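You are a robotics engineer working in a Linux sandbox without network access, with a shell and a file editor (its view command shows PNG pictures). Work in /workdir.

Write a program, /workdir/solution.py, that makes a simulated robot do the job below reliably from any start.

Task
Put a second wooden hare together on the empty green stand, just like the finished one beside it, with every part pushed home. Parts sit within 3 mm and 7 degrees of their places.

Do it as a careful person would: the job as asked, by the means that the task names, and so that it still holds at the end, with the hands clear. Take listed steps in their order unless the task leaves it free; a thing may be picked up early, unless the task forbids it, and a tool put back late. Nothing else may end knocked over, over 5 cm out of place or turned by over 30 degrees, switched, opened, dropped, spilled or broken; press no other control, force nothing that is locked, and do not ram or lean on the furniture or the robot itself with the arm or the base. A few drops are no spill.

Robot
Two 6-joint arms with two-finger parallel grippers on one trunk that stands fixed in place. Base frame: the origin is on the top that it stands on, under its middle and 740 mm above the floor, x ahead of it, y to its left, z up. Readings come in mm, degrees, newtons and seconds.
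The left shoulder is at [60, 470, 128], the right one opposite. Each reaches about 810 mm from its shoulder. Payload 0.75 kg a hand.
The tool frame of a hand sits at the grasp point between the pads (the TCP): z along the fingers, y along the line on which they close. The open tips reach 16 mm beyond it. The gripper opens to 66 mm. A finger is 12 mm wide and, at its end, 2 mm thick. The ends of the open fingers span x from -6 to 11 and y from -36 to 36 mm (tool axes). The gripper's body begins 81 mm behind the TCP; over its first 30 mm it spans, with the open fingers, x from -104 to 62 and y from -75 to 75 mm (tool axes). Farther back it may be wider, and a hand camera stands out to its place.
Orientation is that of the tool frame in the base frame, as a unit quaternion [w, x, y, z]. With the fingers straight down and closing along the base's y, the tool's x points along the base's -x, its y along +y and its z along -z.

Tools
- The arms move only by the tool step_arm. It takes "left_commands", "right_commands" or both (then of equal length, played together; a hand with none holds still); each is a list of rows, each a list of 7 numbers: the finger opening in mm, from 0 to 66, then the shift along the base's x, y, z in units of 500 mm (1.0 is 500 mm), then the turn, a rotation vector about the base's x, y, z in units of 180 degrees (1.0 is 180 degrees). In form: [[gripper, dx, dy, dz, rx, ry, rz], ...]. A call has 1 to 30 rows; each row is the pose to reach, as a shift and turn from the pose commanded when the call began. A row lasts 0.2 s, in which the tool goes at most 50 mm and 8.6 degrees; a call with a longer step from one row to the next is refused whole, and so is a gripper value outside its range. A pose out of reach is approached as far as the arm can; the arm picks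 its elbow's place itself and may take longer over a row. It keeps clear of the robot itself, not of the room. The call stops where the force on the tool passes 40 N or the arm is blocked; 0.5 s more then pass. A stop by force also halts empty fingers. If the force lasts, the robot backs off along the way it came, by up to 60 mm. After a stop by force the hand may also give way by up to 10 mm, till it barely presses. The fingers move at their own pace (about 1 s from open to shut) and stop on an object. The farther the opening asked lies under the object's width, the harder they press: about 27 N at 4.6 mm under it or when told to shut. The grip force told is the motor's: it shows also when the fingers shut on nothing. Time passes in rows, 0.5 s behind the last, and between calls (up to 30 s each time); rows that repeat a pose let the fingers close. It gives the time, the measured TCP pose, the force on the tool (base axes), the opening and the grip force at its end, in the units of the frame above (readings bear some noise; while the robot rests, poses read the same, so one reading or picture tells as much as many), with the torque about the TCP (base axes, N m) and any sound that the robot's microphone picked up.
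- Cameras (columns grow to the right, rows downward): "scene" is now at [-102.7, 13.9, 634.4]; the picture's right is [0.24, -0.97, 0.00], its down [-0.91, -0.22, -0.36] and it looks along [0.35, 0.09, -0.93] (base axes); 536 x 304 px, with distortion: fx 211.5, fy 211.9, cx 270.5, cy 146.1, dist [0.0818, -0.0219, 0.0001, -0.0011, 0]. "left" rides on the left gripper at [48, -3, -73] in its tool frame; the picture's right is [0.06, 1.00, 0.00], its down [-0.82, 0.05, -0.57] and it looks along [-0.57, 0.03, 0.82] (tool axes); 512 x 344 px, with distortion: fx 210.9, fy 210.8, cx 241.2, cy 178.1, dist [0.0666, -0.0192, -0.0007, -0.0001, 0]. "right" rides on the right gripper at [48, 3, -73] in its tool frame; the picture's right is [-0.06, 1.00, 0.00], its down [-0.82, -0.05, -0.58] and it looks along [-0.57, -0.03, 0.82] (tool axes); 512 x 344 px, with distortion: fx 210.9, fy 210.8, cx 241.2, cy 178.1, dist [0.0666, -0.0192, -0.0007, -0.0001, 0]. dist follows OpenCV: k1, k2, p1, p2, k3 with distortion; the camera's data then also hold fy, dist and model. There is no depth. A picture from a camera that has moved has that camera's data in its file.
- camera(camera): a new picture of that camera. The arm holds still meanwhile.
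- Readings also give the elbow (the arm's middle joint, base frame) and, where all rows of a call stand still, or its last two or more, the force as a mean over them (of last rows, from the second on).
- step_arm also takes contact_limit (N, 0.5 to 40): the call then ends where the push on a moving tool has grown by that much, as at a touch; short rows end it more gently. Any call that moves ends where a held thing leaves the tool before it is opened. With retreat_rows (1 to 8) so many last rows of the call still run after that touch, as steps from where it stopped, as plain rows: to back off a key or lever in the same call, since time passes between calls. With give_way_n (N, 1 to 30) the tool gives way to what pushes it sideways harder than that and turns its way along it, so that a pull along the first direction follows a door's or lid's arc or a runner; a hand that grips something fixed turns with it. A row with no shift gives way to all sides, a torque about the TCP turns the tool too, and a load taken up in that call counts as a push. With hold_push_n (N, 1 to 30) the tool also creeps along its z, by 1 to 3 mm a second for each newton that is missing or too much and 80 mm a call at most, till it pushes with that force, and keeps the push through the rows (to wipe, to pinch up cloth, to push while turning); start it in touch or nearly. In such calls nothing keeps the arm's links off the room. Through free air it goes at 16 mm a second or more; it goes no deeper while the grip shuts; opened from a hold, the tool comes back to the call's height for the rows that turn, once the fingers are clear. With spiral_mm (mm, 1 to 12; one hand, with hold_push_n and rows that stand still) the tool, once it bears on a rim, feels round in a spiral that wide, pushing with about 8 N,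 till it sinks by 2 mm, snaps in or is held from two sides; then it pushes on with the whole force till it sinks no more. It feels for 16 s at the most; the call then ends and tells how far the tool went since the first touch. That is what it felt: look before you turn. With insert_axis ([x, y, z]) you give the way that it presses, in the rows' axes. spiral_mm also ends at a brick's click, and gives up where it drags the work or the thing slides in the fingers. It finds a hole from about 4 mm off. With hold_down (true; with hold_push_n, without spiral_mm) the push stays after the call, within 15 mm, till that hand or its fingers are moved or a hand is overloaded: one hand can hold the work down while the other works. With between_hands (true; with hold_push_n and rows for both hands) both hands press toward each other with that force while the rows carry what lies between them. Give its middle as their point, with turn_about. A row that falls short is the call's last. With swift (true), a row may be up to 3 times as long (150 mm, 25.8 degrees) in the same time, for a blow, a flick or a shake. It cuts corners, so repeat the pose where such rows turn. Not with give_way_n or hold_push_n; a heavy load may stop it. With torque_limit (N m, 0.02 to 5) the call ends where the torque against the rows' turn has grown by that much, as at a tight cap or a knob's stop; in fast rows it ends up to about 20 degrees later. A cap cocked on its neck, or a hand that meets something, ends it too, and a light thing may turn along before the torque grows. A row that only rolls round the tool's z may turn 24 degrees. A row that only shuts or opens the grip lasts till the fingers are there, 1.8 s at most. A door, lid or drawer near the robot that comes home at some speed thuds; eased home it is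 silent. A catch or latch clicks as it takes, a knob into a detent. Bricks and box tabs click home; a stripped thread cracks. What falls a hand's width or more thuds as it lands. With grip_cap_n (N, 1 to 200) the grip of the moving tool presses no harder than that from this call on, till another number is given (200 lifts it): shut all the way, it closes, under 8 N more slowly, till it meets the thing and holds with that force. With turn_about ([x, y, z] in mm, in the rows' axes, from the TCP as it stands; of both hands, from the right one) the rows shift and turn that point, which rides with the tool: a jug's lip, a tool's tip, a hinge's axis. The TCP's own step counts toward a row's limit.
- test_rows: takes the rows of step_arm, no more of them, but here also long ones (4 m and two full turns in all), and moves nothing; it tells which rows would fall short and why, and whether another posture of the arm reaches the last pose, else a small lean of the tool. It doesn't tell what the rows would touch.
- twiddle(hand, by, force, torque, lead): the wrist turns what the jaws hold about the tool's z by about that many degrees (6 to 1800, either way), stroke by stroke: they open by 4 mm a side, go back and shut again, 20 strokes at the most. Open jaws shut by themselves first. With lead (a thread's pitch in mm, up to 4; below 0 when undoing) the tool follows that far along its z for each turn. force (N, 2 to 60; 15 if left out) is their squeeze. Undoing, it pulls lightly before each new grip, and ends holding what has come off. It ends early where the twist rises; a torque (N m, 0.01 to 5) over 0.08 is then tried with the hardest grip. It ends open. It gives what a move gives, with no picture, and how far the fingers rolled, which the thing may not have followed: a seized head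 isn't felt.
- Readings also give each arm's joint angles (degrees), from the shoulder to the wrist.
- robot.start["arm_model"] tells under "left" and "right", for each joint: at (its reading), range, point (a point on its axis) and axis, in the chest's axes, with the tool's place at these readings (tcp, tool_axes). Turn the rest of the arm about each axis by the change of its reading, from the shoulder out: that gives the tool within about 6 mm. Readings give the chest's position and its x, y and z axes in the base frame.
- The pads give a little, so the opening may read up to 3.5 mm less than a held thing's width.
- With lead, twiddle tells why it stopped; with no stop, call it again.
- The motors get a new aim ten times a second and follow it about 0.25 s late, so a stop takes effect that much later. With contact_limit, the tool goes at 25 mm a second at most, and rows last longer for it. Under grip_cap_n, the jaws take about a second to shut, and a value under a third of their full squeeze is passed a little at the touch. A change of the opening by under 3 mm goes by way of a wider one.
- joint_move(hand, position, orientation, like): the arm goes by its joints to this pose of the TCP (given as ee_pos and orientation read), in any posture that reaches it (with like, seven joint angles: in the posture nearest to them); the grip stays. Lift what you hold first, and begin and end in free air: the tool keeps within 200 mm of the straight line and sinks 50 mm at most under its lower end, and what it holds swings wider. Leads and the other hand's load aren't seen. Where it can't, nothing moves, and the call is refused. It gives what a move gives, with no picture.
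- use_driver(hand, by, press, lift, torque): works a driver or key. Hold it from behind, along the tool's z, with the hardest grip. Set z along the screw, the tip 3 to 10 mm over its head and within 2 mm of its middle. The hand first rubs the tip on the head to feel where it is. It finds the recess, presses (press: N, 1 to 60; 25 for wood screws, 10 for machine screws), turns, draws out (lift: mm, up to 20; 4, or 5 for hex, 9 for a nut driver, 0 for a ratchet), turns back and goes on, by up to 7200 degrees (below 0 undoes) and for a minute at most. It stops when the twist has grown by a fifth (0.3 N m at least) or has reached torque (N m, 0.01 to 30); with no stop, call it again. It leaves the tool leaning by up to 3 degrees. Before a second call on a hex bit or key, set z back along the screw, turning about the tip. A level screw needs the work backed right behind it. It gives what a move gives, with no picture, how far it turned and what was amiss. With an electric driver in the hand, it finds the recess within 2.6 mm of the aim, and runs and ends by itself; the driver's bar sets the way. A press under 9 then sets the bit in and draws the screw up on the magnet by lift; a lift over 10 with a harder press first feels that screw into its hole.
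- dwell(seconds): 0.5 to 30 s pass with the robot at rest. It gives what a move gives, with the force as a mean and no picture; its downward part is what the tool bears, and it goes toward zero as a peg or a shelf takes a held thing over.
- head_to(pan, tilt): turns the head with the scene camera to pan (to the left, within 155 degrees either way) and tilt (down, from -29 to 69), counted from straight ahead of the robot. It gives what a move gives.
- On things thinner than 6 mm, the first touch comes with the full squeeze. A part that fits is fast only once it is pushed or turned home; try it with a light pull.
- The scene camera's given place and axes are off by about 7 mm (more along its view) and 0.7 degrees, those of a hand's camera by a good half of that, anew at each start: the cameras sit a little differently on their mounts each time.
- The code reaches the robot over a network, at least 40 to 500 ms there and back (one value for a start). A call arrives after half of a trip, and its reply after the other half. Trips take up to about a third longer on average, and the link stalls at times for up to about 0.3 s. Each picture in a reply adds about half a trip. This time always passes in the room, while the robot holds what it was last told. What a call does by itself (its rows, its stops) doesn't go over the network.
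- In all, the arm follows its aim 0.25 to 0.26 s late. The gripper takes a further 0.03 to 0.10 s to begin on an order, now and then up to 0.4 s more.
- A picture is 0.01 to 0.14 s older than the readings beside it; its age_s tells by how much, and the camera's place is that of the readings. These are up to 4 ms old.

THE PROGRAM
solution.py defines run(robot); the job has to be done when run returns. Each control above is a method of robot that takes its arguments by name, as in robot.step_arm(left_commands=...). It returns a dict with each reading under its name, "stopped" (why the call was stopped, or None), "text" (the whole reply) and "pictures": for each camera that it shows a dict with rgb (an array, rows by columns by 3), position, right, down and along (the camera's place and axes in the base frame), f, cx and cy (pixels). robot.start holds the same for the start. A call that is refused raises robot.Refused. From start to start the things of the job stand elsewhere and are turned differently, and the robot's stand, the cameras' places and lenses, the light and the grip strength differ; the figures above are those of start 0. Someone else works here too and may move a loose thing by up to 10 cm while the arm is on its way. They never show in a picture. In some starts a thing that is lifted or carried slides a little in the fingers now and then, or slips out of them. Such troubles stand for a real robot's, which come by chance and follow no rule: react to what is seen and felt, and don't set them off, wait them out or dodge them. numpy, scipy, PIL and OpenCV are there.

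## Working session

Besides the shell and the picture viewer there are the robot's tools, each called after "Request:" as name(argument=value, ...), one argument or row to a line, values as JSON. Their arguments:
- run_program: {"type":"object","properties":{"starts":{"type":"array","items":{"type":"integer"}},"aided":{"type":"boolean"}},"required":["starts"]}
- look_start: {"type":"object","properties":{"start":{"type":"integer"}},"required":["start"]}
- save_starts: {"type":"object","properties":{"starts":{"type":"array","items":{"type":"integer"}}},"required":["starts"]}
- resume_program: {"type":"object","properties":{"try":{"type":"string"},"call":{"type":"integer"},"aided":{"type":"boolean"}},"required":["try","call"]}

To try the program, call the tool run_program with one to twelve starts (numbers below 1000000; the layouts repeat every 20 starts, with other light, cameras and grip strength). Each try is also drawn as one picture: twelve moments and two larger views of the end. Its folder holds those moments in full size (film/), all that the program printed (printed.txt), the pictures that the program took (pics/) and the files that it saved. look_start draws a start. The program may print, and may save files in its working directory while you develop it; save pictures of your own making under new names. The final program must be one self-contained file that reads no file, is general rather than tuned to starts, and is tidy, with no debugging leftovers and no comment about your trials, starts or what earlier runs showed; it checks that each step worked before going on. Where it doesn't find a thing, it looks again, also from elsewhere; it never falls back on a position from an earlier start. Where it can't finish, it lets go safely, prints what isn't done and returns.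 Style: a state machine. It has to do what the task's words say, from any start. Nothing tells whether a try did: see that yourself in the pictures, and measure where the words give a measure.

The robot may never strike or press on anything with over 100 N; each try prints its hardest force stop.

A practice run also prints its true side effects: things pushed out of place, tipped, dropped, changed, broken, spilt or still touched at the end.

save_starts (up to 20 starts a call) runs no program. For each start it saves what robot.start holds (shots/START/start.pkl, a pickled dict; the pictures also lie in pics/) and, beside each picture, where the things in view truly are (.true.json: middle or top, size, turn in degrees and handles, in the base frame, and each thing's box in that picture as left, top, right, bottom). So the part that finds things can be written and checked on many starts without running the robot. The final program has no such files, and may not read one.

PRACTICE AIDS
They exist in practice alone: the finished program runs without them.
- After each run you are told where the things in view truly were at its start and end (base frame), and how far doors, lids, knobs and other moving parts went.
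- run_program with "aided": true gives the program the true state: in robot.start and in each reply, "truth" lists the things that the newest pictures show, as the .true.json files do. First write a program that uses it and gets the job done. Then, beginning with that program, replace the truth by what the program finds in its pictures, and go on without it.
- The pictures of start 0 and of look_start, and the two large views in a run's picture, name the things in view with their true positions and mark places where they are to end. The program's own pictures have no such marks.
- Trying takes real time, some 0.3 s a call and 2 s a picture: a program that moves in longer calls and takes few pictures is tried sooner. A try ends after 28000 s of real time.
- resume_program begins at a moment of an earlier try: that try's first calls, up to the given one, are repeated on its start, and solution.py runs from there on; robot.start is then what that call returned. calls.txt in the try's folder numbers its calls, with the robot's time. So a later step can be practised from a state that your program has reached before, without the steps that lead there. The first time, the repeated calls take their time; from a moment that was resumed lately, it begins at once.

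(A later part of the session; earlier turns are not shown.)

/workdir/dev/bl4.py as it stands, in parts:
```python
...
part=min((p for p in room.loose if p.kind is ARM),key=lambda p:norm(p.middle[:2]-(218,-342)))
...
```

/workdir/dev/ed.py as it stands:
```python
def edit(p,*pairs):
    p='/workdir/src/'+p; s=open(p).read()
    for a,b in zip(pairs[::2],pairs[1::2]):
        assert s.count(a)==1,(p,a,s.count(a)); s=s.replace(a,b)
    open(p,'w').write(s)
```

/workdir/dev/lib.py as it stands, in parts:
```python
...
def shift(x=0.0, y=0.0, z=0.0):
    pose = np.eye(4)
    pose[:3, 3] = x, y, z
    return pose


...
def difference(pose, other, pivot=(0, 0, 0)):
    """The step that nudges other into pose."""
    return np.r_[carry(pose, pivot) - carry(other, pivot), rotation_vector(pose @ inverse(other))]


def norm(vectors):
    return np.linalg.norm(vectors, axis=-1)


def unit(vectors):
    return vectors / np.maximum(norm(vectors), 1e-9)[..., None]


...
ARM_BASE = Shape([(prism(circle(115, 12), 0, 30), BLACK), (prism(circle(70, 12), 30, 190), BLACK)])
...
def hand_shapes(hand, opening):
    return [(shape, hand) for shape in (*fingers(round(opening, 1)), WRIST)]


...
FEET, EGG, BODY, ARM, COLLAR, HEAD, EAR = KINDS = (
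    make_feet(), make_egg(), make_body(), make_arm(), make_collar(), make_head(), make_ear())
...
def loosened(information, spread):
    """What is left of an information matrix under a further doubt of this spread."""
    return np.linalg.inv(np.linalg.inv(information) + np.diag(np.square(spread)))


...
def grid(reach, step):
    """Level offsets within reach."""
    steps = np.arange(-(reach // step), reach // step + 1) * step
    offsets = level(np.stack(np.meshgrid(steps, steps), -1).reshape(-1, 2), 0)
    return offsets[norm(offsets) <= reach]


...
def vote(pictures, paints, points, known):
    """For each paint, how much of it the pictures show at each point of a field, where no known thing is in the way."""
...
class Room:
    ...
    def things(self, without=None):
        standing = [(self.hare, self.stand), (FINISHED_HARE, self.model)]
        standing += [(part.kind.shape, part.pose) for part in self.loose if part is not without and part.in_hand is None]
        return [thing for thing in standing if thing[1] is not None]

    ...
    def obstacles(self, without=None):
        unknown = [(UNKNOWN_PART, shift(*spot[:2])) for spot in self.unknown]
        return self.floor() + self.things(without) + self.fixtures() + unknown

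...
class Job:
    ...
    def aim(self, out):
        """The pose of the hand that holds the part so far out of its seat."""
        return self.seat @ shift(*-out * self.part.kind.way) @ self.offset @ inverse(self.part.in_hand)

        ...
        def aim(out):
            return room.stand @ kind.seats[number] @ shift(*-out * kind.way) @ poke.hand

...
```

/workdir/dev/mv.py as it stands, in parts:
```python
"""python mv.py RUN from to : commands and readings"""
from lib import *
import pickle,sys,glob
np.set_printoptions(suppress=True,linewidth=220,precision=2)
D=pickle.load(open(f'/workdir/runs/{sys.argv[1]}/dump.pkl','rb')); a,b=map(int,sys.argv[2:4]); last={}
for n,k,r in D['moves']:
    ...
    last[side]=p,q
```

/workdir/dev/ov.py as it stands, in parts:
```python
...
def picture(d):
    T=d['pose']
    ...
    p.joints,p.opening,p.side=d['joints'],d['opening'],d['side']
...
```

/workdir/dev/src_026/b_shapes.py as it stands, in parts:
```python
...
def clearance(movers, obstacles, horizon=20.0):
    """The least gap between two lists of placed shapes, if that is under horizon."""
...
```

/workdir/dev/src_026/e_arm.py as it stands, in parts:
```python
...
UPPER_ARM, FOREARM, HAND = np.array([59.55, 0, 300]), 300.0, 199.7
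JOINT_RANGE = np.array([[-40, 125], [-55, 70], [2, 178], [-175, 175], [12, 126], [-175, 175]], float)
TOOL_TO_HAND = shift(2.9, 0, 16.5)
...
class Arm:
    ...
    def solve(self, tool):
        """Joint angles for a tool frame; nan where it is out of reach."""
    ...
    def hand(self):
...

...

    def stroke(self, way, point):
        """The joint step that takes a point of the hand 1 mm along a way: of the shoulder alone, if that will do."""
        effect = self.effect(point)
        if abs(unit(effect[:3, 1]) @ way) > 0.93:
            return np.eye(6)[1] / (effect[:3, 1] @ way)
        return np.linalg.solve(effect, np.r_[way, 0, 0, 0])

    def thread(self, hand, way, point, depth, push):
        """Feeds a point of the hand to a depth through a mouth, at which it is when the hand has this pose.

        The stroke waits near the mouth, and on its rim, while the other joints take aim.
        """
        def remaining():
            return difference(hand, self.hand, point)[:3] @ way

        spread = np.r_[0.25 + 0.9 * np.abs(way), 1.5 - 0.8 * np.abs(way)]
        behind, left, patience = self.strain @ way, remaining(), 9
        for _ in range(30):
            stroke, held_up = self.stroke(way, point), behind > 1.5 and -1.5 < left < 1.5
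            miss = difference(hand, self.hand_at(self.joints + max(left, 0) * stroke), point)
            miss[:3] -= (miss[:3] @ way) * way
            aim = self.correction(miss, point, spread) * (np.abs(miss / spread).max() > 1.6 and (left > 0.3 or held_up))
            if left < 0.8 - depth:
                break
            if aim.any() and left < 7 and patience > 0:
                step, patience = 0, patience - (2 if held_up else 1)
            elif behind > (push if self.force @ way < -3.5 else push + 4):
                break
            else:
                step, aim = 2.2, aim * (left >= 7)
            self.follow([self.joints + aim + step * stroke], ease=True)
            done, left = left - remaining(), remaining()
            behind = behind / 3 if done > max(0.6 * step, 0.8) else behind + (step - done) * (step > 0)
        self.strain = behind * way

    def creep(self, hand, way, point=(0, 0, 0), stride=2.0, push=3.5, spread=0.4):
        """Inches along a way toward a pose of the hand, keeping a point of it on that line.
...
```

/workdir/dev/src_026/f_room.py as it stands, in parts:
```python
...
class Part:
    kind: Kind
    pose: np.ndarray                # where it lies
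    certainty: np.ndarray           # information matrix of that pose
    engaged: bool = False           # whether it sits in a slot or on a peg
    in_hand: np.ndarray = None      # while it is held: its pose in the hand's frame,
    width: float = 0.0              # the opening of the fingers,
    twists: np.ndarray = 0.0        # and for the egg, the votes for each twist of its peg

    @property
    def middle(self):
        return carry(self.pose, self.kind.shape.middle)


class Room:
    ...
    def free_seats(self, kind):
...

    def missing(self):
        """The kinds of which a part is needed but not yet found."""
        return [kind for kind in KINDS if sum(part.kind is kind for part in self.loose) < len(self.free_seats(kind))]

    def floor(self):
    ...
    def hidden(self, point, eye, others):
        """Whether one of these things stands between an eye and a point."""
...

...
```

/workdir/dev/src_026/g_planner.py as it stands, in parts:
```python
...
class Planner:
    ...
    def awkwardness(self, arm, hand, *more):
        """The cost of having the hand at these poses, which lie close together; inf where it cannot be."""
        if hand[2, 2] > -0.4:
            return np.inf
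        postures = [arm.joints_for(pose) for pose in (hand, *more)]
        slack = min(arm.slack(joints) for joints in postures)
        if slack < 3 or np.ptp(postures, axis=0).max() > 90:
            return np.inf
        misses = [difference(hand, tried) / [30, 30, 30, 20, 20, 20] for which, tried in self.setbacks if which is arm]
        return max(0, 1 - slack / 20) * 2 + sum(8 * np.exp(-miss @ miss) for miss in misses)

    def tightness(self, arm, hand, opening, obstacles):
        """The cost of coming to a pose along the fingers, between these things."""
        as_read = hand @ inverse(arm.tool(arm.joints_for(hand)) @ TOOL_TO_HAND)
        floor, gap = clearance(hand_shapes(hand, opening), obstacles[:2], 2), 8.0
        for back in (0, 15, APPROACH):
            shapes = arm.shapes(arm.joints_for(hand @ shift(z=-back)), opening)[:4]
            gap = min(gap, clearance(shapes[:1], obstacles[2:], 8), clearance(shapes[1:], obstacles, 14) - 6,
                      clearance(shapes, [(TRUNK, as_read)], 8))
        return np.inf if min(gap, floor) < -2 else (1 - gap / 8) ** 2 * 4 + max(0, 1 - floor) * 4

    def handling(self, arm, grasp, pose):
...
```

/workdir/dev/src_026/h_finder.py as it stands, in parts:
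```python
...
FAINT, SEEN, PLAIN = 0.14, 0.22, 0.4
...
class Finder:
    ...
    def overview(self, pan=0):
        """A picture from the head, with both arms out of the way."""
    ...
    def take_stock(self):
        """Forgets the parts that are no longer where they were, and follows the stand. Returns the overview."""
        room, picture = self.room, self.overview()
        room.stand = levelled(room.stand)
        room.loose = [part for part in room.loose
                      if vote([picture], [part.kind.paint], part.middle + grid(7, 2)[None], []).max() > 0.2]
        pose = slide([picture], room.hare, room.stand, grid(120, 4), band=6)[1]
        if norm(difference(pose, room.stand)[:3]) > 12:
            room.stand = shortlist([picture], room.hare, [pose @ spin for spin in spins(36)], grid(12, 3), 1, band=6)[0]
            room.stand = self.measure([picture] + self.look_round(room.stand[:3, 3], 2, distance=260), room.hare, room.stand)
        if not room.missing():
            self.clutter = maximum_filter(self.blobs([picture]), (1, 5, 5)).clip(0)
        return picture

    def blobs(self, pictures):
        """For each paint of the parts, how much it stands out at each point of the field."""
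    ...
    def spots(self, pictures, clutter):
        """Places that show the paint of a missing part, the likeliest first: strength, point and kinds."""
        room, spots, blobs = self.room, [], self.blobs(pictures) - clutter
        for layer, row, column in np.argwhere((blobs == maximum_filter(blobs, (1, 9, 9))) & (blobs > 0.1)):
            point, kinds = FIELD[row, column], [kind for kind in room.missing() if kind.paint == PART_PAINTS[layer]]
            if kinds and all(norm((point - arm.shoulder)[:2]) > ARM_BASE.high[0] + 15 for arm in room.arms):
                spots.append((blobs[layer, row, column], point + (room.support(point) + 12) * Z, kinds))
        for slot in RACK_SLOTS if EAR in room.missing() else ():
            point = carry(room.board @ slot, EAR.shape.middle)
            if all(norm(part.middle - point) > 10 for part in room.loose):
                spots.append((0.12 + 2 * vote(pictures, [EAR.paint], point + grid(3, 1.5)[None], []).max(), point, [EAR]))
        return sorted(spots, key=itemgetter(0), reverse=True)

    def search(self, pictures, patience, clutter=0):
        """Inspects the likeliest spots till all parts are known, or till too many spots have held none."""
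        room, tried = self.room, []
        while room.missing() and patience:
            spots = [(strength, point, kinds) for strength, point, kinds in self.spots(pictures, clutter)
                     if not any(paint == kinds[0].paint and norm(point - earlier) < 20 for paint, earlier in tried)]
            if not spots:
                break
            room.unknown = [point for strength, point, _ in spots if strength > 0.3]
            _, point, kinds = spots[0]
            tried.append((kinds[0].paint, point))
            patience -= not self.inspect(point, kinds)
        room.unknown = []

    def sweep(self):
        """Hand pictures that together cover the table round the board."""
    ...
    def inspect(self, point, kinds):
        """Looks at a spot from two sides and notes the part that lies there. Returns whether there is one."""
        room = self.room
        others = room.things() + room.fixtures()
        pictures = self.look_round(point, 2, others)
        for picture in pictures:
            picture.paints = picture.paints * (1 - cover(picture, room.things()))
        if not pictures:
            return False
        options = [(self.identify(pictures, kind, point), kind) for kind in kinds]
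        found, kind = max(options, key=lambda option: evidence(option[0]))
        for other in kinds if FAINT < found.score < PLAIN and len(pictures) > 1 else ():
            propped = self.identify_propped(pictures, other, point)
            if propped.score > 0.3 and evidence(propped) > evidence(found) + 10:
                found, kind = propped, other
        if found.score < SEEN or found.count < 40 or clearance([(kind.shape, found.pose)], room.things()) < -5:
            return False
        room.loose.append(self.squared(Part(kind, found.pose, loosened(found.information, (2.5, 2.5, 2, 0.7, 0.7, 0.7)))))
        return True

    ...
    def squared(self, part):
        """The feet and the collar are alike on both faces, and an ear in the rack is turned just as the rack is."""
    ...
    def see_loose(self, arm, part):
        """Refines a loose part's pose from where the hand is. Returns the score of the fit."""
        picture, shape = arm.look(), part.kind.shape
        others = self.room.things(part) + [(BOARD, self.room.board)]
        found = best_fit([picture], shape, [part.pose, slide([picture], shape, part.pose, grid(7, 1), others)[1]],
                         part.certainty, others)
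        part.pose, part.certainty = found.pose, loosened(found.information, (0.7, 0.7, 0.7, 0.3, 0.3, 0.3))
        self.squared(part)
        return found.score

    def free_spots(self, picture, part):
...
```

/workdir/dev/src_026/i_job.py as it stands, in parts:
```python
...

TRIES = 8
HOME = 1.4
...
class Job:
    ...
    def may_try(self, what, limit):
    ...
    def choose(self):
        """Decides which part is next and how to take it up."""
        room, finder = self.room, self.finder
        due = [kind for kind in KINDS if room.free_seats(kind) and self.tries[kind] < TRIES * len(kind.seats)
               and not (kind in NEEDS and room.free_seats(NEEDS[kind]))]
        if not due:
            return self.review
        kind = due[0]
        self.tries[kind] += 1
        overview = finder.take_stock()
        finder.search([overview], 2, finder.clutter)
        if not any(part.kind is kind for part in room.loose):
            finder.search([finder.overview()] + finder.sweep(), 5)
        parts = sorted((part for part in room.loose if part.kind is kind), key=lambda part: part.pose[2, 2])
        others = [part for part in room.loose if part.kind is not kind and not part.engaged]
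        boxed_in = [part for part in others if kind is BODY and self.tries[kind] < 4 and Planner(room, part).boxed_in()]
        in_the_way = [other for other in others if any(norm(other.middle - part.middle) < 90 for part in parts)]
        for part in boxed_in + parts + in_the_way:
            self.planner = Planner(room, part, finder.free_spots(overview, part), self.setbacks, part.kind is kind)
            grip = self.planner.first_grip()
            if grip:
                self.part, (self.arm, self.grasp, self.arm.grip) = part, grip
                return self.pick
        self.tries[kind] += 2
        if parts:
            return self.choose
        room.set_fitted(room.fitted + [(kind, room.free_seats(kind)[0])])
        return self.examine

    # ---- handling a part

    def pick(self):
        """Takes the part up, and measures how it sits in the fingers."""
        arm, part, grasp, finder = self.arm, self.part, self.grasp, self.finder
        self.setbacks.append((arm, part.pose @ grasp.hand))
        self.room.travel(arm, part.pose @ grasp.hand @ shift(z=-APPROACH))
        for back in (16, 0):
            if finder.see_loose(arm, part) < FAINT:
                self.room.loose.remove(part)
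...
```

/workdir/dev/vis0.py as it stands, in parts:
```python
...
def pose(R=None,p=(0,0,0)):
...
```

```bash
cd /workdir/dev; export OMP_NUM_THREADS=1; python mv.py 026_start27 500 518 | cut -c1-230; echo; python mv.py 026_start32 390 408 | cut -c1-230
```

```text
501 r 1 g0 cmd [ 2.13 -1.54  3.  ] [ 0.48 -0.52 -0.58] moved [0.3 0.9 0.5] dq [ 0.   0.  -0.1  0.1 -0.1  0.2] F [-0.5 -2.2 -0.7] w16.2 z 75.0 
502 r 1 g0 cmd [ 0.11 -0.87 -0.45] [-0.31 -0.21  0.33] moved [1.5 0.2 0.1] dq [ 0.   0.   0.  -0.6 -0.3  0.2] F [ 0.1 -0.6 -0.2] w16.2 z 75.1 
503 r 1 g0 cmd [-2.19 -0.68 -0.5 ] [-0.21  0.83 -0.22] moved [-2.3  0.1  0.1] dq [ 0.   0.   0.   1.   0.4 -0.6] F [0.1 0.6 0.6] w16.2 z 75.2 
504 r 1 g0 cmd [ 2.4  -0.66 -0.2 ] [-0.21 -0.74 -0.07] moved [ 2.2 -1.5 -0.6] dq [ 0.   0.   0.  -1.4  0.   1.2] F [ 0.3  1.  -0.2] w16.2 z 74.6 
505 r 1 g0 cmd [-1.61  0.97  0.39] [0.28 0.29 0.44] moved [-0.6  0.7  0.2] dq [ 0.   0.   0.   0.5 -0.2 -0.9] F [0.5 1.6 1. ] w16.2 z 74.8 
506 r 1 g0 cmd [-0.83 -0.62 -0.38] [-0.17  0.53 -0.51] moved [-1.6  0.3  0.2] dq [0.  0.  0.1 0.7 0.2 0.2] F [ 0.6  1.  -0.5] w16.2 z 75.0 
507 r 1 g0 cmd [ 2.15 -0.5  -0.13] [-0.16 -0.66 -0.06] moved [ 1.1 -0.4 -0.5] dq [-0.1  0.   0.  -0.4 -0.1 -0.1] F [1.3 3.2 0.1] w16.2 z 74.5 
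508 r 1 g0 cmd [0.26 0.99 0.54] [ 0.32 -0.07 -0.03] moved [ 0.2 -0.2 -0.1] dq [ 0.   0.   0.  -0.1  0.   0.1] F [-0.5 -0.2 -0.1] w16.2 z 74.4 
509 r 1 g0 cmd [-0.43  0.65  0.31] [ 0.22  0.25 -0.21] moved [0.6 0.7 0.6] dq [ 0.   0.   0.   0.  -0.3  0.1] F [1.1 2.7 0.5] w16.2 z 75.0 
510 r 1 g0 cmd [-0.16  3.22 -3.17] [-0.63  0.03  0.27] moved [ 0.   0.3 -0.6] dq [ 0.   0.3 -0.5 -0.2  0.8  0.4] F [-1.2 -4.4 -0.1] w16.2 z 74.4 
511 r 1 g0 cmd [-0.03  2.2  -0.01] [ 0.01 -0.   -0.  ] moved [ 0.8  1.5 -1.3] dq [ 0.1  0.5 -0.4 -0.4 -0.1  0.6] F [-1.4 -3.7 -0.1] w16.2 z 73.1 
512 r 1 g0 cmd [-0.03  2.2  -0.  ] [ 0.01 -0.   -0.  ] moved [ 0.2  3.3 -0.3] dq [ 0.2  0.5 -0.6 -0.1  0.   0.2] F [-1.8 -4.4  0. ] w16.2 z 72.8 
513 r 1 g0 cmd [-0.03  2.2  -0.01] [ 0. -0. -0.] moved [0.7 2.1 0.5] dq [ 0.   0.2 -0.5 -0.3  0.2  0.4] F [-0.6 -5.5  0.5] w16.2 z 73.3 
514 r 1 g0 cmd [-0.03  2.2  -0.  ] [ 0.01 -0.   -0.01] moved [0.2 2.4 0.3] dq [ 0.2  0.4 -0.6 -0.1  0.2  0.3] F [-1.2 -5.4 -0.6] w16.2 z 73.6 
517 r 1 g0 cmd [-0.06  2.2  -0.03] [ 0.01 -0.   -0.  ] moved [0.1 2.2 0.1] dq [ 0.1  0.3 -0.5 -0.2  0.2  0.3] F [-1.5 -5.4 -0.3] w16.2 z 73.7 
518 r 1 g0 cmd [-0.06  2.2  -0.03] [ 0.01 -0.   -0.01] moved [-0.2  2.1 -0.4] dq [ 0.1  0.3 -0.4 -0.2  0.   0.4] F [-2.  -5.6  0.1] w16.2 z 73.3 

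391 r 1 g0 cmd [ 1.21 -3.82  2.86] [-0.27 -0.03 -0.62] moved [ 1.3 -0.4 -0.3] dq [ 0.   0.   0.  -0.6  0.   0.9] F [0.4 3.3 0.3] w16.1 z 72.1 
392 r 1 g0 cmd [-2.14 -0.36 -0.19] [-0.12  0.6   0.18] moved [-2.  -0.8 -0.3] dq [ 0.   0.   0.   0.7  0.4 -0.3] F [ 1.3  3.6 -0.3] w16.1 z 71.8 
393 r 1 g0 cmd [1.67 0.08 0.03] [ 0.03 -0.61  0.12] moved [ 1.2 -1.3 -0.9] dq [ 0.   0.   0.  -0.9  0.3  0.4] F [ 1.5  0.9 -0.2] w16.1 z 70.9 
394 r 1 g0 cmd [-1.57  6.83 -2.42] [0.53 0.48 0.02] moved [-1.7  3.1  0.7] dq [ 0.2  0.2 -0.4  0.4 -0.3 -0.1] F [-1.6 -4.4  0.1] w16.1 z 71.6 
395 r 1 g0 cmd [ 2.18 -2.34  3.73] [ 0.22 -0.29 -0.71] moved [0.6 1.  0.7] dq [ 0.   0.1 -0.1 -0.1 -0.1  0.7] F [ 0.2 -0.3 -0.2] w16.1 z 72.3 
396 r 1 g0 cmd [-0.73 -2.28 -3.96] [-0.2  -0.09  0.31] moved [-0.6  0.3 -0.6] dq [ 0.   0.   0.2  0.3 -0.5 -1.1] F [0.4 3.1 1. ] w16.1 z 71.7 
397 r 1 g0 cmd [1.67 1.55 2.66] [ 0.14  0.03 -0.86] moved [ 1.7 -0.1 -0.4] dq [ 0.   0.   0.1 -0.7 -0.2  1.3] F [ 0.5  0.  -0.4] w16.1 z 71.3 
398 r 1 g0 cmd [-1.56  0.6   0.33] [0.2  0.32 0.34] moved [-0.4  0.2  0.2] dq [ 0.   0.   0.   0.4  0.  -0.1] F [-0.9 -1.9 -0.5] w16.1 z 71.5 
399 r 1 g0 cmd [-0.71 -0.73 -0.4 ] [-0.24  0.01  0.4 ] moved [-1.9 -1.  -0.5] dq [ 0.   0.  -0.1  0.5  0.6 -0.8] F [-0.9 -1.5 -1.2] w16.1 z 71.0 
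400 r 1 g0 cmd [2.86 1.83 0.99] [ 0.6  -0.7  -0.42] moved [1.9 0.9 0.8] dq [ 0.   0.   0.  -0.6 -0.5  0.4] F [-0.3 -1.1 -0.2] w16.1 z 71.8 
401 r 1 g0 cmd [-1.04  3.24 -4.41] [-0.64  0.21  0.19] moved [ 1.7  3.  -1.7] dq [ 0.   0.6 -0.6 -0.4 -0.1  0.2] F [-0.6 -4.9 -0.3] w16.1 z 70.1 
402 r 1 g0 cmd [0.08 2.18 0.01] [ 0.   -0.01 -0.01] moved [0.3 0.8 0. ] dq [ 0.   0.2 -0.4 -0.2  0.3  0.2] F [-1.2 -5.6  0.6] w16.1 z 70.1 
403 r 1 g0 cmd [0.08 2.18 0.03] [ 0.01 -0.01 -0.01] moved [0.6 2.5 0.1] dq [ 0.   0.4 -0.7 -0.1  0.2  0.3] F [-1.1 -5.5  0.1] w16.1 z 70.2 
404 r 1 g0 cmd [0.08 2.18 0.02] [ 0.   -0.01 -0.01] moved [0.  2.2 0.3] dq [ 0.1  0.3 -0.6 -0.2  0.2  0.2] F [-1.6 -6.3 -0.3] w16.1 z 70.5 
407 r 1 g0 cmd [ 0.08  2.18 -0.01] [ 0.   -0.01 -0.01] moved [0.  2.8 0. ] dq [ 0.1  0.5 -0.7 -0.1  0.3  0.2] F [-1.8 -5.3  0. ] w16.1 z 70.5 
408 r 1 g0 cmd [ 0.08  2.18 -0.02] [ 0.   -0.01 -0.01] moved [ 0.1  2.  -0.4] dq [ 0.1  0.4 -0.6 -0.1  0.2  0.2] F [-0.8 -6.7  0.3] w16.1 z 70.1 
```

```bash
cd /workdir; cut -c1-170 src/d_vision.py | grep -v "^ *\[\?-\?[0-9]" | sed -n 1,350p
```

```text
# ---------------------------------------------------------------- vision

Outline = namedtuple("Outline", "points pixels normals inner outer ends")
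Fit = namedtuple("Fit", "pose score information count")
BOARD_TINT = np.array([0.08, 0.12])
# A small network that tells paints apart. Each row is a unit: the weights of its five colour terms, then its vote for each paint.
PAINT_WEIGHTS = np.array([


class Picture:
    """A camera picture with its lens and pose, the shapes that ride with the camera, and those that stood by."""

    def __init__(self, data, tint=BOARD_TINT):
        self.image = data["rgb"].astype(np.float32)
        self.size = np.array(self.image.shape[1::-1])
        self.focus = np.array([data["f"], data.get("fy", data["f"])])
        self.centre = np.array([data["cx"], data["cy"]])
        self.lens = data.get("dist", np.zeros(5))
        axes = Rotation.from_matrix(np.c_[data["right"], data["down"], data["along"]])
        self.pose = frame(axes.as_matrix(), data["position"])
        self.arm, self.riders, self.bystanders = None, [], []
        self.balance(tint)

    def colours(self):
        """Red against green, green against blue, and brightness, all as logarithms."""
        red, green, blue = np.log(cv2.GaussianBlur(self.image, (0, 0), 0.6) + 8).transpose(2, 0, 1)
        return red - green, green - blue, (red + green + blue) / 3

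    def balance(self, tint):
        """Works out how likely each paint is at each pixel, from 0 to 255, given the tint that the grey board has."""
        a, b, light = self.colours()
        cast = np.float32(tint - BOARD_TINT)
        local = light - cv2.blur(light, (55, 55))
        terms = np.array([np.ones_like(a), (a - cast[0]) * 4, (b - cast[1]) * 4, (light - 4.4) * 1.5, local * 3])
        units = np.tanh(np.tensordot(PAINT_WEIGHTS[:, :5], terms, 1))
        self.paints = np.uint8(255 * softmax(np.tensordot(PAINT_WEIGHTS[:, 5:].T, units, 1), axis=0))

    def project(self, points):
        """Pixels of points given in the camera's frame."""
        k1, k2, p1, p2, k3 = self.lens
        x, y = points[..., 0] / points[..., 2], points[..., 1] / points[..., 2]
        r = np.minimum(x * x + y * y, 2.6)
        gain = 1 + r * (k1 + r * (k2 + r * k3))
        u = x * gain + 2 * p1 * x * y + p2 * (r + 2 * x * x)
        v = y * gain + p1 * (r + 2 * y * y) + 2 * p2 * x * y
        return np.stack([u, v], -1) * self.focus + self.centre

    def pixels(self, points):
        local = carry(inverse(self.pose), points)
        local[..., 2] = np.maximum(local[..., 2], 5)
        return self.project(local)

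    def rays(self, pixels):
        pixels = np.asarray(pixels, float)
        rays = np.concatenate([(pixels - self.centre) / self.focus, np.ones_like(pixels[..., :1])], -1)
        for _ in range(6):
            rays[..., :2] -= (self.project(rays) - pixels) / self.focus
        return rays @ self.pose[:3, :3].T

    def on_level(self, pixels, z):
        rays, eye = self.rays(pixels), self.pose[:3, 3]
        return eye + rays * (z - eye[2]) / np.minimum(rays[..., 2:], -1e-3)

    def blockers(self):
        """The parts of the robot that may hide something."""
        return [(shape, self.pose @ pose) for shape, pose in self.riders] + self.bystanders

    def holds(self, pixels, margin=3):
        return ((pixels > margin) & (pixels < self.size - 1 - margin)).all(-1)


def sample(image, pixels):
    pixels = pixels.astype(np.float32)
    return cv2.remap(image, pixels[..., 0], pixels[..., 1], cv2.INTER_CUBIC, borderMode=cv2.BORDER_REPLICATE)


def ray_depth(piece, eye, targets):
    """Where the rays from eye enter a convex piece: 1 is at the target, inf is a miss."""
    result = np.full(len(targets), np.inf)
    rays = targets - eye
    near = norm(np.cross(unit(rays), piece.middle - eye)) < piece.radius
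    if near.any():
        slope = rays[near] @ piece.planes[:, :3].T
        where = -(piece.planes[:, :3] @ eye + piece.planes[:, 3]) / np.where(slope == 0, 1e-9, slope)
        first = np.where(slope < 0, where, -np.inf).max(1)
        last = np.where(slope >= 0, where, np.inf).min(1)
        result[near] = np.where((first < last) & (last > 0), first, np.inf)
    return result


def walk(corners, local, pixels, usable, spacing):
    """Even samples round a loop: its two corners, the blend of them and the outward normal."""
    following = np.roll(corners, -1)
    a, b = pixels[corners], pixels[following]
    lengths = norm(b - a) + 1e-9
    marks = np.r_[0, np.cumsum(lengths)]
    count = int(min(marks[-1] / spacing, 400)) + 1
    along = (np.arange(count) + 0.5) * marks[-1] / count
    side = np.searchsorted(marks, along) - 1
    share = (along - marks[side]) / lengths[side]
    first, second = corners[side], following[side]
    blend = share * local[first, 2] / (share * local[first, 2] + (1 - share) * local[second, 2])
    winding = np.sign(np.sum(a[:, 0] * b[:, 1] - a[:, 1] * b[:, 0]))
    normals = (b - a)[side, ::-1] * [winding, -winding] / lengths[side, None]
    return np.c_[first, second, blend, normals][usable[first] & usable[second] & (marks[-1] > 6)]


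def outline(picture, shape, pose, others=(), spacing=2.0):
    """Samples on those edges of the shape that the picture should show."""
    to_camera = inverse(picture.pose) @ pose
    eye = inverse(to_camera)[:3, 3]
    local = carry(to_camera, shape.points)
    usable = local[:, 2] > 8
    local[:, 2] = np.maximum(local[:, 2], 8)
    pixels = picture.project(local)
    flat = (local[:, :2] / local[:, 2:]).astype(np.float32)
    loops = []
    for index, piece in enumerate(shape.pieces):
        hull = cv2.convexHull(flat[piece.corners], returnPoints=False)[:, 0]
        loops.append((piece.corners[hull], index, piece.paint, -1))
    for mark in shape.marks:
        facing = np.sum(unit(eye - shape.points[mark.corners]) * mark.normals, 1) > 0.25
        usable[mark.corners] &= facing
        if facing.any():
            loops.append((mark.corners, mark.piece, mark.paint, shape.pieces[mark.piece].paint))
    rows = [walk(loop[0], local, pixels, usable, spacing) for loop in loops]
    owner, inner, outer = np.repeat([loop[1:] for loop in loops], [len(r) for r in rows], 0).T
    rows = np.vstack(rows)
    ends, blend, normals = rows[:, :2].astype(int), rows[:, 2:3], rows[:, 3:]
    points = shape.points[ends[:, 0]] * (1 - blend) + shape.points[ends[:, 1]] * blend
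    local = carry(to_camera, points)
    pixels = picture.project(local)
    keep = picture.holds(pixels) & (norm(local[:, :2]) < 1.5 * local[:, 2])

    beside = carry(picture.pose, local + level(normals, 0) * local[:, 2:] * 0.8 / picture.focus[0])
    limit = 1 - 1.5 / norm(local)
    behind = np.where(outer >= 0, -np.inf, np.inf)
    for number, (thing, place) in enumerate([(shape, pose), *others, *picture.blockers()]):
        if number and thing is shape and place is pose:
            continue
        back = inverse(place)
        eye, targets = carry(back, picture.pose[:3, 3]), carry(back, beside)
        if not np.any(norm(np.cross(unit(targets - eye), thing.middle - eye)) < thing.radius):
            continue
        for index, piece in enumerate(thing.pieces):
            depth = ray_depth(piece, eye, targets)
            if number == 0:
                depth[owner == index] = np.inf
            keep &= depth > limit
            nearer = depth < behind
            behind[nearer], outer[nearer] = depth[nearer], piece.paint
    keep &= outer != inner
    return Outline(points[keep], pixels[keep], normals[keep], inner[keep], outer[keep], rows[keep, :3])


def find_edges(picture, edges, reach):
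    """How far outside each sample the picture's edge lies, and how convincing it is."""
    steps = np.arange(-reach - 3, reach + 3.01, 0.5)
    across = edges.pixels[:, None] + steps[:, None] * edges.normals[:, None]
    tangents = edges.normals[:, None, ::-1] * [1, -1]
    colours = sum(sample(picture.image, across + k * tangents) for k in (-0.8, 0, 0.8)) / 3
    slope = 2 * norm(gaussian_filter1d(colours, 1.2, axis=1, order=1))
    contrast = slope / (gaussian_filter1d(colours.mean(2), 2, axis=1) + 25)
    inside = np.zeros(slope.shape)
    for paints, weight in ((edges.inner, 1.0), (edges.outer, -0.7)):
        for paint in np.unique(paints[paints >= 0]):
            inside[paints == paint] += weight / 255 * sample(picture.paints[paint], across[paints == paint])
    inside = uniform_filter1d(inside, 4, axis=1)
    quality = np.zeros(slope.shape)
    quality[:, 4:-4] = np.clip(0.2 + inside[:, :-8] - inside[:, 8:], 0.02, 1)
    quality[:, 1:-1] *= (slope[:, 1:-1] > slope[:, :-2]) & (slope[:, 1:-1] >= slope[:, 2:])
    quality *= contrast / (contrast + 0.08) * (np.abs(steps) <= reach)
    best = np.argmax(quality * np.exp(-0.5 * (steps / reach) ** 2), 1).clip(1, len(steps) - 2)
    before, peak, after = (slope[np.arange(len(best)), best + k] for k in (-1, 0, 1))
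    fine = np.clip((before - after) / np.minimum(before - 2 * peak + after, -1e-6), -2, 2)
    return steps[best] + fine / 4, quality[np.arange(len(best)), best]


def leverage(picture, edges, pose, pivot):
    """Pixels by which each edge sample moves outward for each component of a nudge."""
    points = carry(pose, edges.points)
    local = carry(inverse(picture.pose), points)
    normals = edges.normals * picture.focus
    pull = np.c_[normals, -np.sum(normals * local[:, :2], 1) / local[:, 2]] / local[:, 2:]
    pull = pull @ picture.pose[:3, :3].T
    return np.c_[pull, np.radians(np.cross(points - carry(pose, pivot), pull))]


def stiffness(spread, axes=np.eye(4)):
    """Information matrix of a pose known to within spread, along and about the given axes."""
    basis = np.kron(np.eye(2), axes[:3, :3])
    return basis @ np.diag(np.array(spread, float) ** -2) @ basis.T


def loosened(information, spread):
    """What is left of an information matrix under a further doubt of this spread."""
    return np.linalg.inv(np.linalg.inv(information) + np.diag(np.square(spread)))


def doubt(picture, reference):
    """Information matrix of a picture's pose against that of another: nearby postures agree best."""
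    same_arm = picture.arm is not None and picture.arm is reference.arm
    spread = min(1.8, 0.05 + 0.015 * np.abs(picture.joints - reference.joints).sum()) if same_arm else 1.8
    return stiffness(spread * np.array([1, 1, 1, 0.2, 0.2, 0.2]))


def fit_together(pictures, guesses, others=(), reaches=(6, 4, 2.5, 1.5)):
    """Draws the edges of some shapes onto those of the pictures.

    A guess is a shape, a pose and a prior that holds it near that pose. The last picture is taken to be
    where it says; the others may be a little off.
    """
    shapes, expected, priors = zip(*guesses)
    count, pivot = len(shapes), carry(expected[0], shapes[0].middle)
    prior = block_diag(*priors, *(doubt(picture, pictures[-1]) for picture in pictures[:-1]))
    state, poses = np.zeros((count + len(pictures), 6)), list(expected)
    for reach in reaches:
        rows = []
        for slot, picture in enumerate(pictures, count):
            error = nudge(np.eye(4), state[slot], pivot)
            placed = [(shape, error @ pose) for shape, pose in zip(shapes, poses)]
            for index, (shape, pose) in enumerate(placed):
                edges = outline(picture, shape, pose, [*placed, *others])
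                lever = np.zeros((len(edges.points), *state.shape))
                if len(lever):
                    lever[:, index] = leverage(picture, edges, pose, shape.middle)
                    lever[:, slot] = leverage(picture, edges, pose, carry(inverse(pose), pivot))
                    rows.append(np.c_[lever[:, :-1].reshape(len(lever), -1), *find_edges(picture, edges, reach),
                                      np.full(len(lever), index)])
        if sum(map(len, rows)) < 12:
            return [Fit(pose, 0.0, prior, 0) for _, pose, prior in guesses]
        rows = np.vstack(rows)
        lever, (offsets, quality, owner) = rows[:, :-3], rows[:, -3:].T
        step, scale = np.zeros(len(prior)), max(0.35, reach / 4)
        for power in (1, 1, 2, 2, 2):
            weights = quality / (1 + ((offsets - lever @ step) / scale) ** 2) ** power / (2 * scale) ** 2
            information = lever.T @ (lever * weights[:, None])
            step = np.linalg.solve(information + prior, lever.T @ (weights * offsets) - prior @ state[:-1].ravel())
        state[:-1] += step.reshape(-1, 6)
        poses = [nudge(pose, change, shape.middle) for pose, change, shape in zip(expected, state, shapes)]
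    merit = quality * np.exp(-0.5 * ((offsets - lever @ step) / 0.7) ** 2)
    counts = np.bincount(owner.astype(int), minlength=count)
    return [Fit(poses[k], merit[owner == k].sum() / max(counts[k], 1), (information + prior)[6 * k:, 6 * k:][:6, :6], counts[k])
            for k in range(count)]


def fit(pictures, shape, pose, prior, others=(), reaches=(6, 4, 2.5, 1.5)):
    return fit_together(pictures, [(shape, pose, prior)], others, reaches)[0]


def best_fit(pictures, shape, poses, prior, others=(), reaches=(6, 4, 2.5, 1.5, 1.5)):
    return max((fit(pictures, shape, pose, prior, others, reaches) for pose in poses), key=evidence)


def evidence(found):
    """Edges that were found count for a fit, and edges that are missing against it."""
    return found.count * (found.score - 0.25)


def grid(reach, step):
    """Level offsets within reach."""
    steps = np.arange(-(reach // step), reach // step + 1) * step
    offsets = level(np.stack(np.meshgrid(steps, steps), -1).reshape(-1, 2), 0)
    return offsets[norm(offsets) <= reach]


def cloud(reach, step):
    """Offsets within reach, in all directions."""
    offsets = np.vstack([grid(reach, step) + k * step * Z for k in range(-int(reach / step), int(reach / step) + 1)])
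    return offsets[norm(offsets) <= reach]


def slide(pictures, shape, pose, offsets, others=(), band=2.0):
    """Shifts a pose to where the paints change across its outline as they should. Returns merit and pose."""
    middle = carry(pose, shape.middle)
    merit = np.zeros(len(offsets))
    for picture in pictures:
        edges = outline(picture, shape, pose, others, 3.0)
        moved = picture.pixels(carry(pose, edges.points) + offsets[:, None])
        depth = max(1.2, band * picture.focus[0] / norm(middle - picture.pose[:3, 3]))
        for side in (1, -1):
            u, v = (moved - side * depth * edges.normals).round().clip(0, picture.size - 1).astype(int).transpose(2, 0, 1)
            merit += side / 255 * picture.paints[edges.inner, v, u].sum(1)
        merit -= 0.25 * len(edges.inner)
    return merit.max(), shift(*offsets[merit.argmax()]) @ pose


def shortlist(pictures, shape, poses, offsets, count, others=(), band=2.0):
    """Those poses that match the paints best, each slid to its best offset."""
    ranked = sorted((slide(pictures, shape, pose, offsets, others, band) for pose in poses), key=itemgetter(0), reverse=True)
    return [pose for _, pose in ranked[:count]]


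def board_tint(pictures, board):
    """The tint with which a camera shows the grey board."""
    spots = carry(board, grid(330, 15) * [0.25, 1, 0] + [0, 0, BOARD_TOP])
    tints = []
    for picture in pictures:
        pixels = picture.pixels(spots)
        u, v = pixels[picture.holds(pixels)].astype(int).T
        a, b, light = (colour[v, u] for colour in picture.colours())
        tints.append(np.c_[a, b][(light > 4.4) & (np.abs(a - BOARD_TINT[0]) < 0.2)])
    tints = np.vstack(tints)
    return np.median(tints, 0) if len(tints) > 50 else BOARD_TINT


def triangulate(pictures, paint, near, size):
    """The point in space, near a given one, at which all pictures show a patch of this paint and size."""
    points = near + np.vstack([grid(40, 4) + height * Z for height in range(-12, 70, 4)])
    votes = 1
    for picture in pictures:
        blur = size / 2 * picture.focus[0] / norm(near - picture.pose[:3, 3])
        votes = votes * sample(gaussian_filter(np.float32(picture.paints[paint]), blur), picture.pixels(points)[None])[0]
    return points[votes.argmax()]


def cover(picture, things):
    """A mask of the pixels that these things take up, leaving out flat ground."""
    mask = np.zeros(picture.image.shape[:2], np.uint8)
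    for shape, pose in things:
        points = carry(pose, shape.points)
        pixels, ahead = picture.pixels(points).clip(-9000, 9000), carry(inverse(picture.pose), points)[:, 2] > 5
        for piece in shape.pieces:
            if piece.paint not in (GREEN, GREY) and ahead[piece.corners].any():
                cv2.fillConvexPoly(mask, cv2.convexHull(np.int32(pixels[piece.corners].round())), 1)
    return mask


def vote(pictures, paints, points, known):
    """For each paint, how much of it the pictures show at each point of a field, where no known thing is in the way."""
    votes, voters = 0, 0.3
    for picture in pictures:
        pixels = picture.pixels(points)
        free = 1 - cv2.dilate(cover(picture, known + picture.blockers()), np.ones((5, 5)))
        weight = picture.holds(pixels) * sample(np.float32(free), pixels).clip(0, 1)
        votes = votes + weight / 255 * np.array([sample(picture.paints[paint], pixels) for paint in paints])
        voters = voters + weight
    return votes / voters
```

```bash
cd /workdir/dev; export OMP_NUM_THREADS=1; cat ed.py; cat bl4.py; cat > e8.py <<'EOF'
from ed import edit
edit('e_arm.py','[[-40, 125], [-55, 70],','[[-40, 125], [-38, 70],')
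edit('f_room.py','''    engaged: bool = False           # whether it sits in a slot or on a peg
''','''    engaged: bool = False           # whether it sits in a slot or on a peg
    score: float = 1.0              # the best fit that it has given
''',
'''    def missing(self):
        """The kinds of which a part is needed but not yet found."""
        return [kind for kind in KINDS if sum(part.kind is kind for part in self.loose) < len(self.free_seats(kind))]
''','''    def found(self, kind, score=0.0):
        return [part for part in self.loose if part.kind is kind and part.score >= score]

    def missing(self, score=0.0):
        """The kinds of which a part is needed but not yet found, with at least this score."""
        return [kind for kind in KINDS if len(self.found(kind, score)) < len(self.free_seats(kind))]
''')
edit('h_finder.py','''        room.loose = [part for part in room.loose
                      if vote([picture], [part.kind.paint], part.middle + grid(7, 2)[None], []).max() > 0.2]
''','''        room.loose = [part for part in room.loose if room.hidden(part.middle, picture.pose[:3, 3], picture.bystanders)
                      or vote([picture], [part.kind.paint], part.middle + grid(7, 2)[None], []).max() > 0.2]
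''',
'''        room, spots, blobs = self.room, [], self.blobs(pictures) - clutter
''','''        room, spots, blobs, wanted = self.room, [], self.blobs(pictures) - clutter, self.room.missing(PLAIN)
''',
'[kind for kind in room.missing() if kind.paint','[kind for kind in wanted if kind.paint',
'if EAR in room.missing() else ()','if EAR in wanted else ()',
'''        """Inspects the likeliest spots till all parts are known, or till too many spots have held none."""
        room, tried = self.room, []
        while room.missing() and patience:
''','''        """Inspects the likeliest spots till all parts are known for sure, or till too many spots have held none."""
        room, tried = self.room, []
        while room.missing(PLAIN) and patience:
''',
'''            patience -= not self.inspect(point, kinds)
        room.unknown = []
''','''            patience -= not self.inspect(point, kinds)
        room.unknown, wanted = [], room.missing(PLAIN)
        room.loose = [part for part in room.loose if part.score >= PLAIN or part.kind in wanted]
''',
'''        room.loose.append(self.squared(Part(kind, found.pose, loosened(found.information, (2.5, 2.5, 2, 0.7, 0.7, 0.7)))))
''','''        certainty = loosened(found.information, (2.5, 2.5, 2, 0.7, 0.7, 0.7))
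        room.loose.append(self.squared(Part(kind, found.pose, certainty, score=found.score)))
''',
'''        self.squared(part)
        return found.score
''','''        self.squared(part).score = max(part.score, found.score)
        return found.score
''')
edit('i_job.py','TRIES = 8','TRIES = 12',
'''        if not any(part.kind is kind for part in room.loose):
            finder.search([finder.overview()] + finder.sweep(), 5)
        parts = sorted((part for part in room.loose if part.kind is kind), key=lambda part: part.pose[2, 2])
''','''        in_doubt = not room.found(kind, PLAIN) and self.tries[kind] > 3 and self.may_try(("doubt", kind), 1)
        if in_doubt or not room.found(kind):
            finder.search([finder.overview()] + finder.sweep(), 5)
        parts = sorted(room.found(kind), key=self.rank)
''',
'''    # ---- handling a part
''','''    def rank(self, part):
        """Sorts parts of one kind: doubtful ones and those that gave trouble come last, lying ones first."""
        troubles = sum(norm(hand[:3, 3] - part.middle) < 40 for _, hand in self.setbacks)
        return troubles / 20 - min(part.score, PLAIN), part.pose[2, 2]

    # ---- handling a part
''')
edit('g_planner.py','sum(8 * np.exp(-miss @ miss)','sum(12 * np.exp(-miss @ miss)')
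EOF
python e8.py; python build.py; grep -n "stock" ../runs/026_start28/log.txt | head; grep -n "identify" ../runs/026_start28/log.txt | head -30 | cut -c1-150
```

```text
def edit(p,*pairs):
    p='/workdir/src/'+p; s=open(p).read()
    for a,b in zip(pairs[::2],pairs[1::2]):
        assert s.count(a)==1,(p,a,s.count(a)); s=s.replace(a,b)
    open(p,'w').write(s)
from rr import *
import re
for f in sorted(glob.glob('/workdir/runs/02[06]_start*/dump.pkl')):
    run=f.split('/')[-2]
    try: D,room=room_of(run,100)
    except Exception as e: continue
    L=open(f.replace('dump.pkl','log.txt')).read()
    out=[]
    grips=[int(m[1]) for m in re.finditer(r'\[(\d+)\]    grip 0.0',L)]
    for n,k,r in D['moves']:
        if n in grips:
            side='left' if 'left_commands' in k else 'right'; a=room.arms[side=='right']; a.read(r); base=room.fixtures()[1+(side=='right')]
            g=[[round(clearance([s],[base],80)) for s in a.shapes(a.joints_for(a.hand@shift(z=-b)),40)[:4]] for b in (0,45)]
            if np.min(g)<45: out.append((n,g))
    if out: print(run,out)
D,room=room_of('026_start23',344)
part=min((p for p in room.loose if p.kind is ARM),key=lambda p:norm(p.middle[:2]-(218,-342)))
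pl=Planner(room,part,spots_of(room,part),[])
for arm,g in pl.holds:
    c,o=pl.taking(arm,g)
    if c<20:
        h=part.pose@g.hand; base=room.fixtures()[1+(arm.side=='right')]
        print(arm.side,g.width,round(g.cost,1),round(c,1),h[:3,2],h[:3,0],[[round(clearance([s],[base],80)) for s in arm.shapes(arm.joints_for(h@shift(z=-b)),o)[:4]] for b in (0,45)])
27:[96]   stock pic 38 lost [('arm', array([ 60., -19.,   7.]))] missing ['body', 'arm']
35:[109]   stock pic 43 lost [('arm', array([ 59., -19.,   8.]))] missing ['arm']
40:[117]   stock pic 46 lost [('arm', array([ 59., -19.,   8.]))] missing ['arm']
45:[125]   stock pic 49 lost [('arm', array([ 59., -19.,   8.]))] missing ['arm']
2:[55]    identify ear at [147. 182.  40.] [148.1 181.   18.3] h-0.6 t0.7 0.70/110 pic[20, 21] 2.0s
4:[60]    identify ear at [147. 130.  40.] [146.9 130.2  17.9] h179.5 t1.0 0.57/103 pic[22, 23] 1.7s
6:[66]    identify egg at [60. 84. 12.] [61.9 83.5 10.1] h118.4 t0.9 0.43/327 pic[24, 25] 3.3s
8:[70]    identify body at [ 308. -292.   12.] [ 326.8 -261.2   18. ] h-23.8 t89.8 0.18/317 pic[26, 27] 4.8s
9:[70]    identify arm at [ 308. -292.   12.] [ 303.1 -283.4   10.8] h-138.7 t68.9 0.19/134 pic[26, 27] 1.9s
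10:[70]    identify head at [ 308. -292.   12.] [ 311.2 -302.1    0.3] h-124.9 t0.2 0.58/281 pic[26, 27] 3.8s
12:[74]    identify collar at [ 144. -324.   12.] [ 152.9 -313.6    8.7] h-170.6 t18.0 0.67/168 pic[28, 29] 1.9s
14:[78]    identify body at [ 60. -12.  12.] [82.6 55.7 26.6] h-34.6 t87.8 0.09/318 pic[30, 31] 4.7s
15:[78]    identify arm at [ 60. -12.  12.] [ 49.2 -19.5   7.3] h-13.6 t88.4 0.47/147 pic[30, 31] 1.8s
17:[83]    identify body at [328.  12.  12.] [275.1  33.5  29.1] h59.5 t88.1 0.06/281 pic[32, 33] 4.7s
18:[83]    identify arm at [328.  12.  12.] [330.4   6.4  30.6] h19.4 t0.8 0.61/139 pic[32, 33] 1.9s
20:[87]    identify feet at [116. 256.  18.] [113.9 309.3   5.7] h-88.0 t14.1 0.30/211 pic[34, 35] 2.5s
21:[87]    identify propped feet [113.4 301.7  15.8] h-88.7 t156.8 0.30/209 pic[34, 35] True 8.3s
23:[93]    identify body at [ 216. -124.   18.] [161.7 -70.1  37.6] h41.8 t96.3 0.11/279 pic[36, 37] 3.2s
28:[101]    identify body at [188. -88.  18.] [169.7 -91.4   5.7] h-162.0 t0.2 0.65/373 pic[39, 40] 4.3s
29:[101]    identify arm at [188. -88.  18.] [186.3 -90.1  36.7] h-114.1 t8.3 0.19/133 pic[39, 40] 1.4s
31:[106]    identify arm at [ 68. -12.  12.] [ 48.3 -19.4   8.6] h73.7 t88.8 0.37/140 pic[41, 42] 1.7s
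32:[106]    identify propped arm [ 48.3 -19.3   8.6] h74.9 t88.9 0.37/140 pic[41, 42] True 5.2s
36:[114]    identify arm at [ 68. -12.  12.] [ 48.2 -19.4   8. ] h46.3 t88.5 0.37/140 pic[44, 45] 2.3s
37:[114]    identify propped arm [ 48.2 -19.4   8. ] h45.9 t88.5 0.37/140 pic[44, 45] True 6.1s
41:[122]    identify arm at [ 68. -12.  12.] [ 48.  -19.4   8.4] h38.5 t88.5 0.37/140 pic[47, 48] 2.0s
42:[122]    identify propped arm [ 48.  -19.4   8.4] h38.5 t88.5 0.37/140 pic[47, 48] True 5.2s
46:[130]    identify arm at [ 68. -12.  12.] [ 48.  -19.1   8.5] h50.9 t88.8 0.37/140 pic[50, 51] 2.3s
47:[130]    identify propped arm [ 48.  -19.1   8.5] h51.1 t88.8 0.37/140 pic[50, 51] True 5.3s
```

```bash
cd /workdir/dev; export OMP_NUM_THREADS=1; cat > e8.py <<'EOF'
from ed import edit
edit('g_planner.py','''        """The cost of coming to a pose along the fingers, between these things."""
''','''        """The cost of coming to a pose along the fingers, between these things. An arm shies from its own base."""
''',
'''        floor, gap = clearance(hand_shapes(hand, opening), obstacles[:2], 2), 8.0
''','''        floor, gap, berth = clearance(hand_shapes(hand, opening), obstacles[:2], 2), 8.0, 32.0
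''',
'''        return np.inf if min(gap, floor) < -2 else (1 - gap / 8) ** 2 * 4 + max(0, 1 - floor) * 4
''','''            berth = min(berth, clearance(shapes, [(ARM_BASE, shift(*arm.shoulder[:2]))], 32))
        return np.inf if min(gap, floor) < -2 else (1 - gap / 8) ** 2 * 4 + max(0, 1 - floor) * 4 + 1.5 * (32 - berth)
''')
edit('e_arm.py','''    def stroke(self, way, point):
        """The joint step that takes a point of the hand 1 mm along a way: of the shoulder alone, if that will do."""
        effect = self.effect(point)
        if abs(unit(effect[:3, 1]) @ way) > 0.93:
            return np.eye(6)[1] / (effect[:3, 1] @ way)
        return np.linalg.solve(effect, np.r_[way, 0, 0, 0])

''','',
'''        The stroke waits near the mouth, and on its rim, while the other joints take aim.
        """
        def remaining():
            return difference(hand, self.hand, point)[:3] @ way

''','''        Where it can, the shoulder alone makes the stroke; it waits near the mouth, and on its rim, while the others take aim.
        """
        def remaining():
            return difference(hand, self.hand, point)[:3] @ way

        swing = self.effect(point)[:3, 1]
        if abs(unit(swing) @ way) < 0.93:
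            return self.creep(shift(*depth * way) @ hand, way, point, push=push)
        stroke = np.eye(6)[1] / (swing @ way)
''',
'''            stroke, held_up = self.stroke(way, point), behind > 1.5 and -1.5 < left < 1.5
''','''            held_up = behind > 1.5 and -1.5 < left < 1.5
''')
EOF
python e8.py; python build.py; sed -n '/^def clearance/,/^def /p' ../src/b_shapes.py; python bl4.py 2>&1 | tail -40 | cut -c1-200
```

```text
def clearance(movers, obstacles, horizon=20.0):
    """The least gap between two lists of placed shapes, if that is under horizon."""
    for shape, pose in movers:
        for other, place in obstacles:
            between = inverse(place) @ pose
            middle = carry(between, shape.middle)
            if norm(middle - middle.clip(other.low, other.high)) < shape.radius + max(horizon, 0):
                horizon = other.distance(carry(between, shape.skin), horizon)
                horizon = shape.distance(carry(inverse(between), other.skin), horizon)
    return horizon


def rectangle(x, y, length, width=None):
020_start21 [(797, [[80, 80, 66, 43], [80, 80, 24, 26]])]
020_start25 [(117, [[55, 52, 45, 80], [71, 70, 41, 80]])]
020_start28 [(589, [[24, 16, 19, 12], [34, 38, 11, 29]])]
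020_start36 [(506, [[35, 31, 45, 80], [51, 52, 61, 80]])]
026_start20 [(669, [[49, 39, 58, 51], [56, 67, 58, 80]])]
026_start25 [(119, [[55, 52, 45, 80], [71, 71, 42, 80]])]
026_start26 [(324, [[80, 80, 48, 32], [80, 80, 22, 17]])]
026_start35 [(345, [[32, 31, 41, 51], [46, 63, 45, 80]])]
right 9 8.0 16.1 [ 0.05  0.46 -0.88] [0.05 0.88 0.47] [[33, 31, 22, 24], [45, 46, 26, 31]]
right 9 10.2 0.6 [ 0.03  0.22 -0.97] [0.06 0.97 0.22] [[45, 44, 41, 39], [59, 59, 40, 52]]
right 9 12 0.0 [ 0.02 -0.04 -1.  ] [ 0.07  1.   -0.04] [[56, 58, 56, 80], [74, 78, 56, 80]]
right 9 12 0.0 [-0.   -0.3  -0.96] [ 0.07  0.95 -0.3 ] [[65, 69, 74, 80], [80, 80, 80, 80]]
right 9 12 0.2 [-0.02 -0.53 -0.85] [ 0.07  0.84 -0.53] [[71, 80, 80, 80], [80, 80, 80, 80]]
right 9 12 5.6 [-0.04 -0.73 -0.68] [ 0.06  0.68 -0.73] [[74, 80, 80, 80], [80, 80, 80, 80]]
right 9 8.0 12.8 [ 0.05  0.46 -0.88] [-0.05 -0.88 -0.47] [[39, 36, 36, 27], [49, 49, 24, 34]]
right 9 10.2 0.5 [ 0.03  0.22 -0.97] [-0.06 -0.97 -0.22] [[51, 49, 43, 43], [62, 62, 41, 54]]
right 9 12 0.0 [ 0.02 -0.04 -1.  ] [-0.07 -1.    0.04] [[59, 64, 58, 80], [73, 80, 80, 80]]
right 9 12 0.0 [-0.   -0.3  -0.96] [-0.07 -0.95  0.3 ] [[66, 72, 80, 80], [80, 80, 80, 80]]
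right 9 12 0.1 [-0.02 -0.53 -0.85] [-0.07 -0.84  0.53] [[71, 80, 80, 80], [80, 80, 80, 80]]
right 21 14 0.2 [ 0.02 -0.04 -1.  ] [ 0.07  1.   -0.04] [[39, 33, 46, 49], [54, 58, 43, 80]]
right 21 14 0.0 [-0.   -0.3  -0.96] [ 0.07  0.95 -0.3 ] [[45, 43, 58, 80], [63, 68, 59, 80]]
right 21 14 0.1 [-0.02 -0.53 -0.85] [ 0.07  0.84 -0.53] [[51, 55, 66, 80], [68, 80, 80, 80]]
right 21 12.2 2.4 [ 0.03  0.22 -0.97] [-0.06 -0.97 -0.22] [[36, 30, 41, 33], [48, 47, 30, 48]]
right 21 14 0.1 [ 0.02 -0.04 -1.  ] [-0.07 -1.    0.04] [[42, 37, 57, 52], [54, 65, 51, 80]]
right 21 14 0.0 [-0.   -0.3  -0.96] [-0.07 -0.95  0.3 ] [[47, 48, 63, 80], [60, 75, 80, 80]]
right 21 14 0.0 [-0.02 -0.53 -0.85] [-0.07 -0.84  0.53] [[51, 60, 66, 80], [65, 80, 80, 80]]
```

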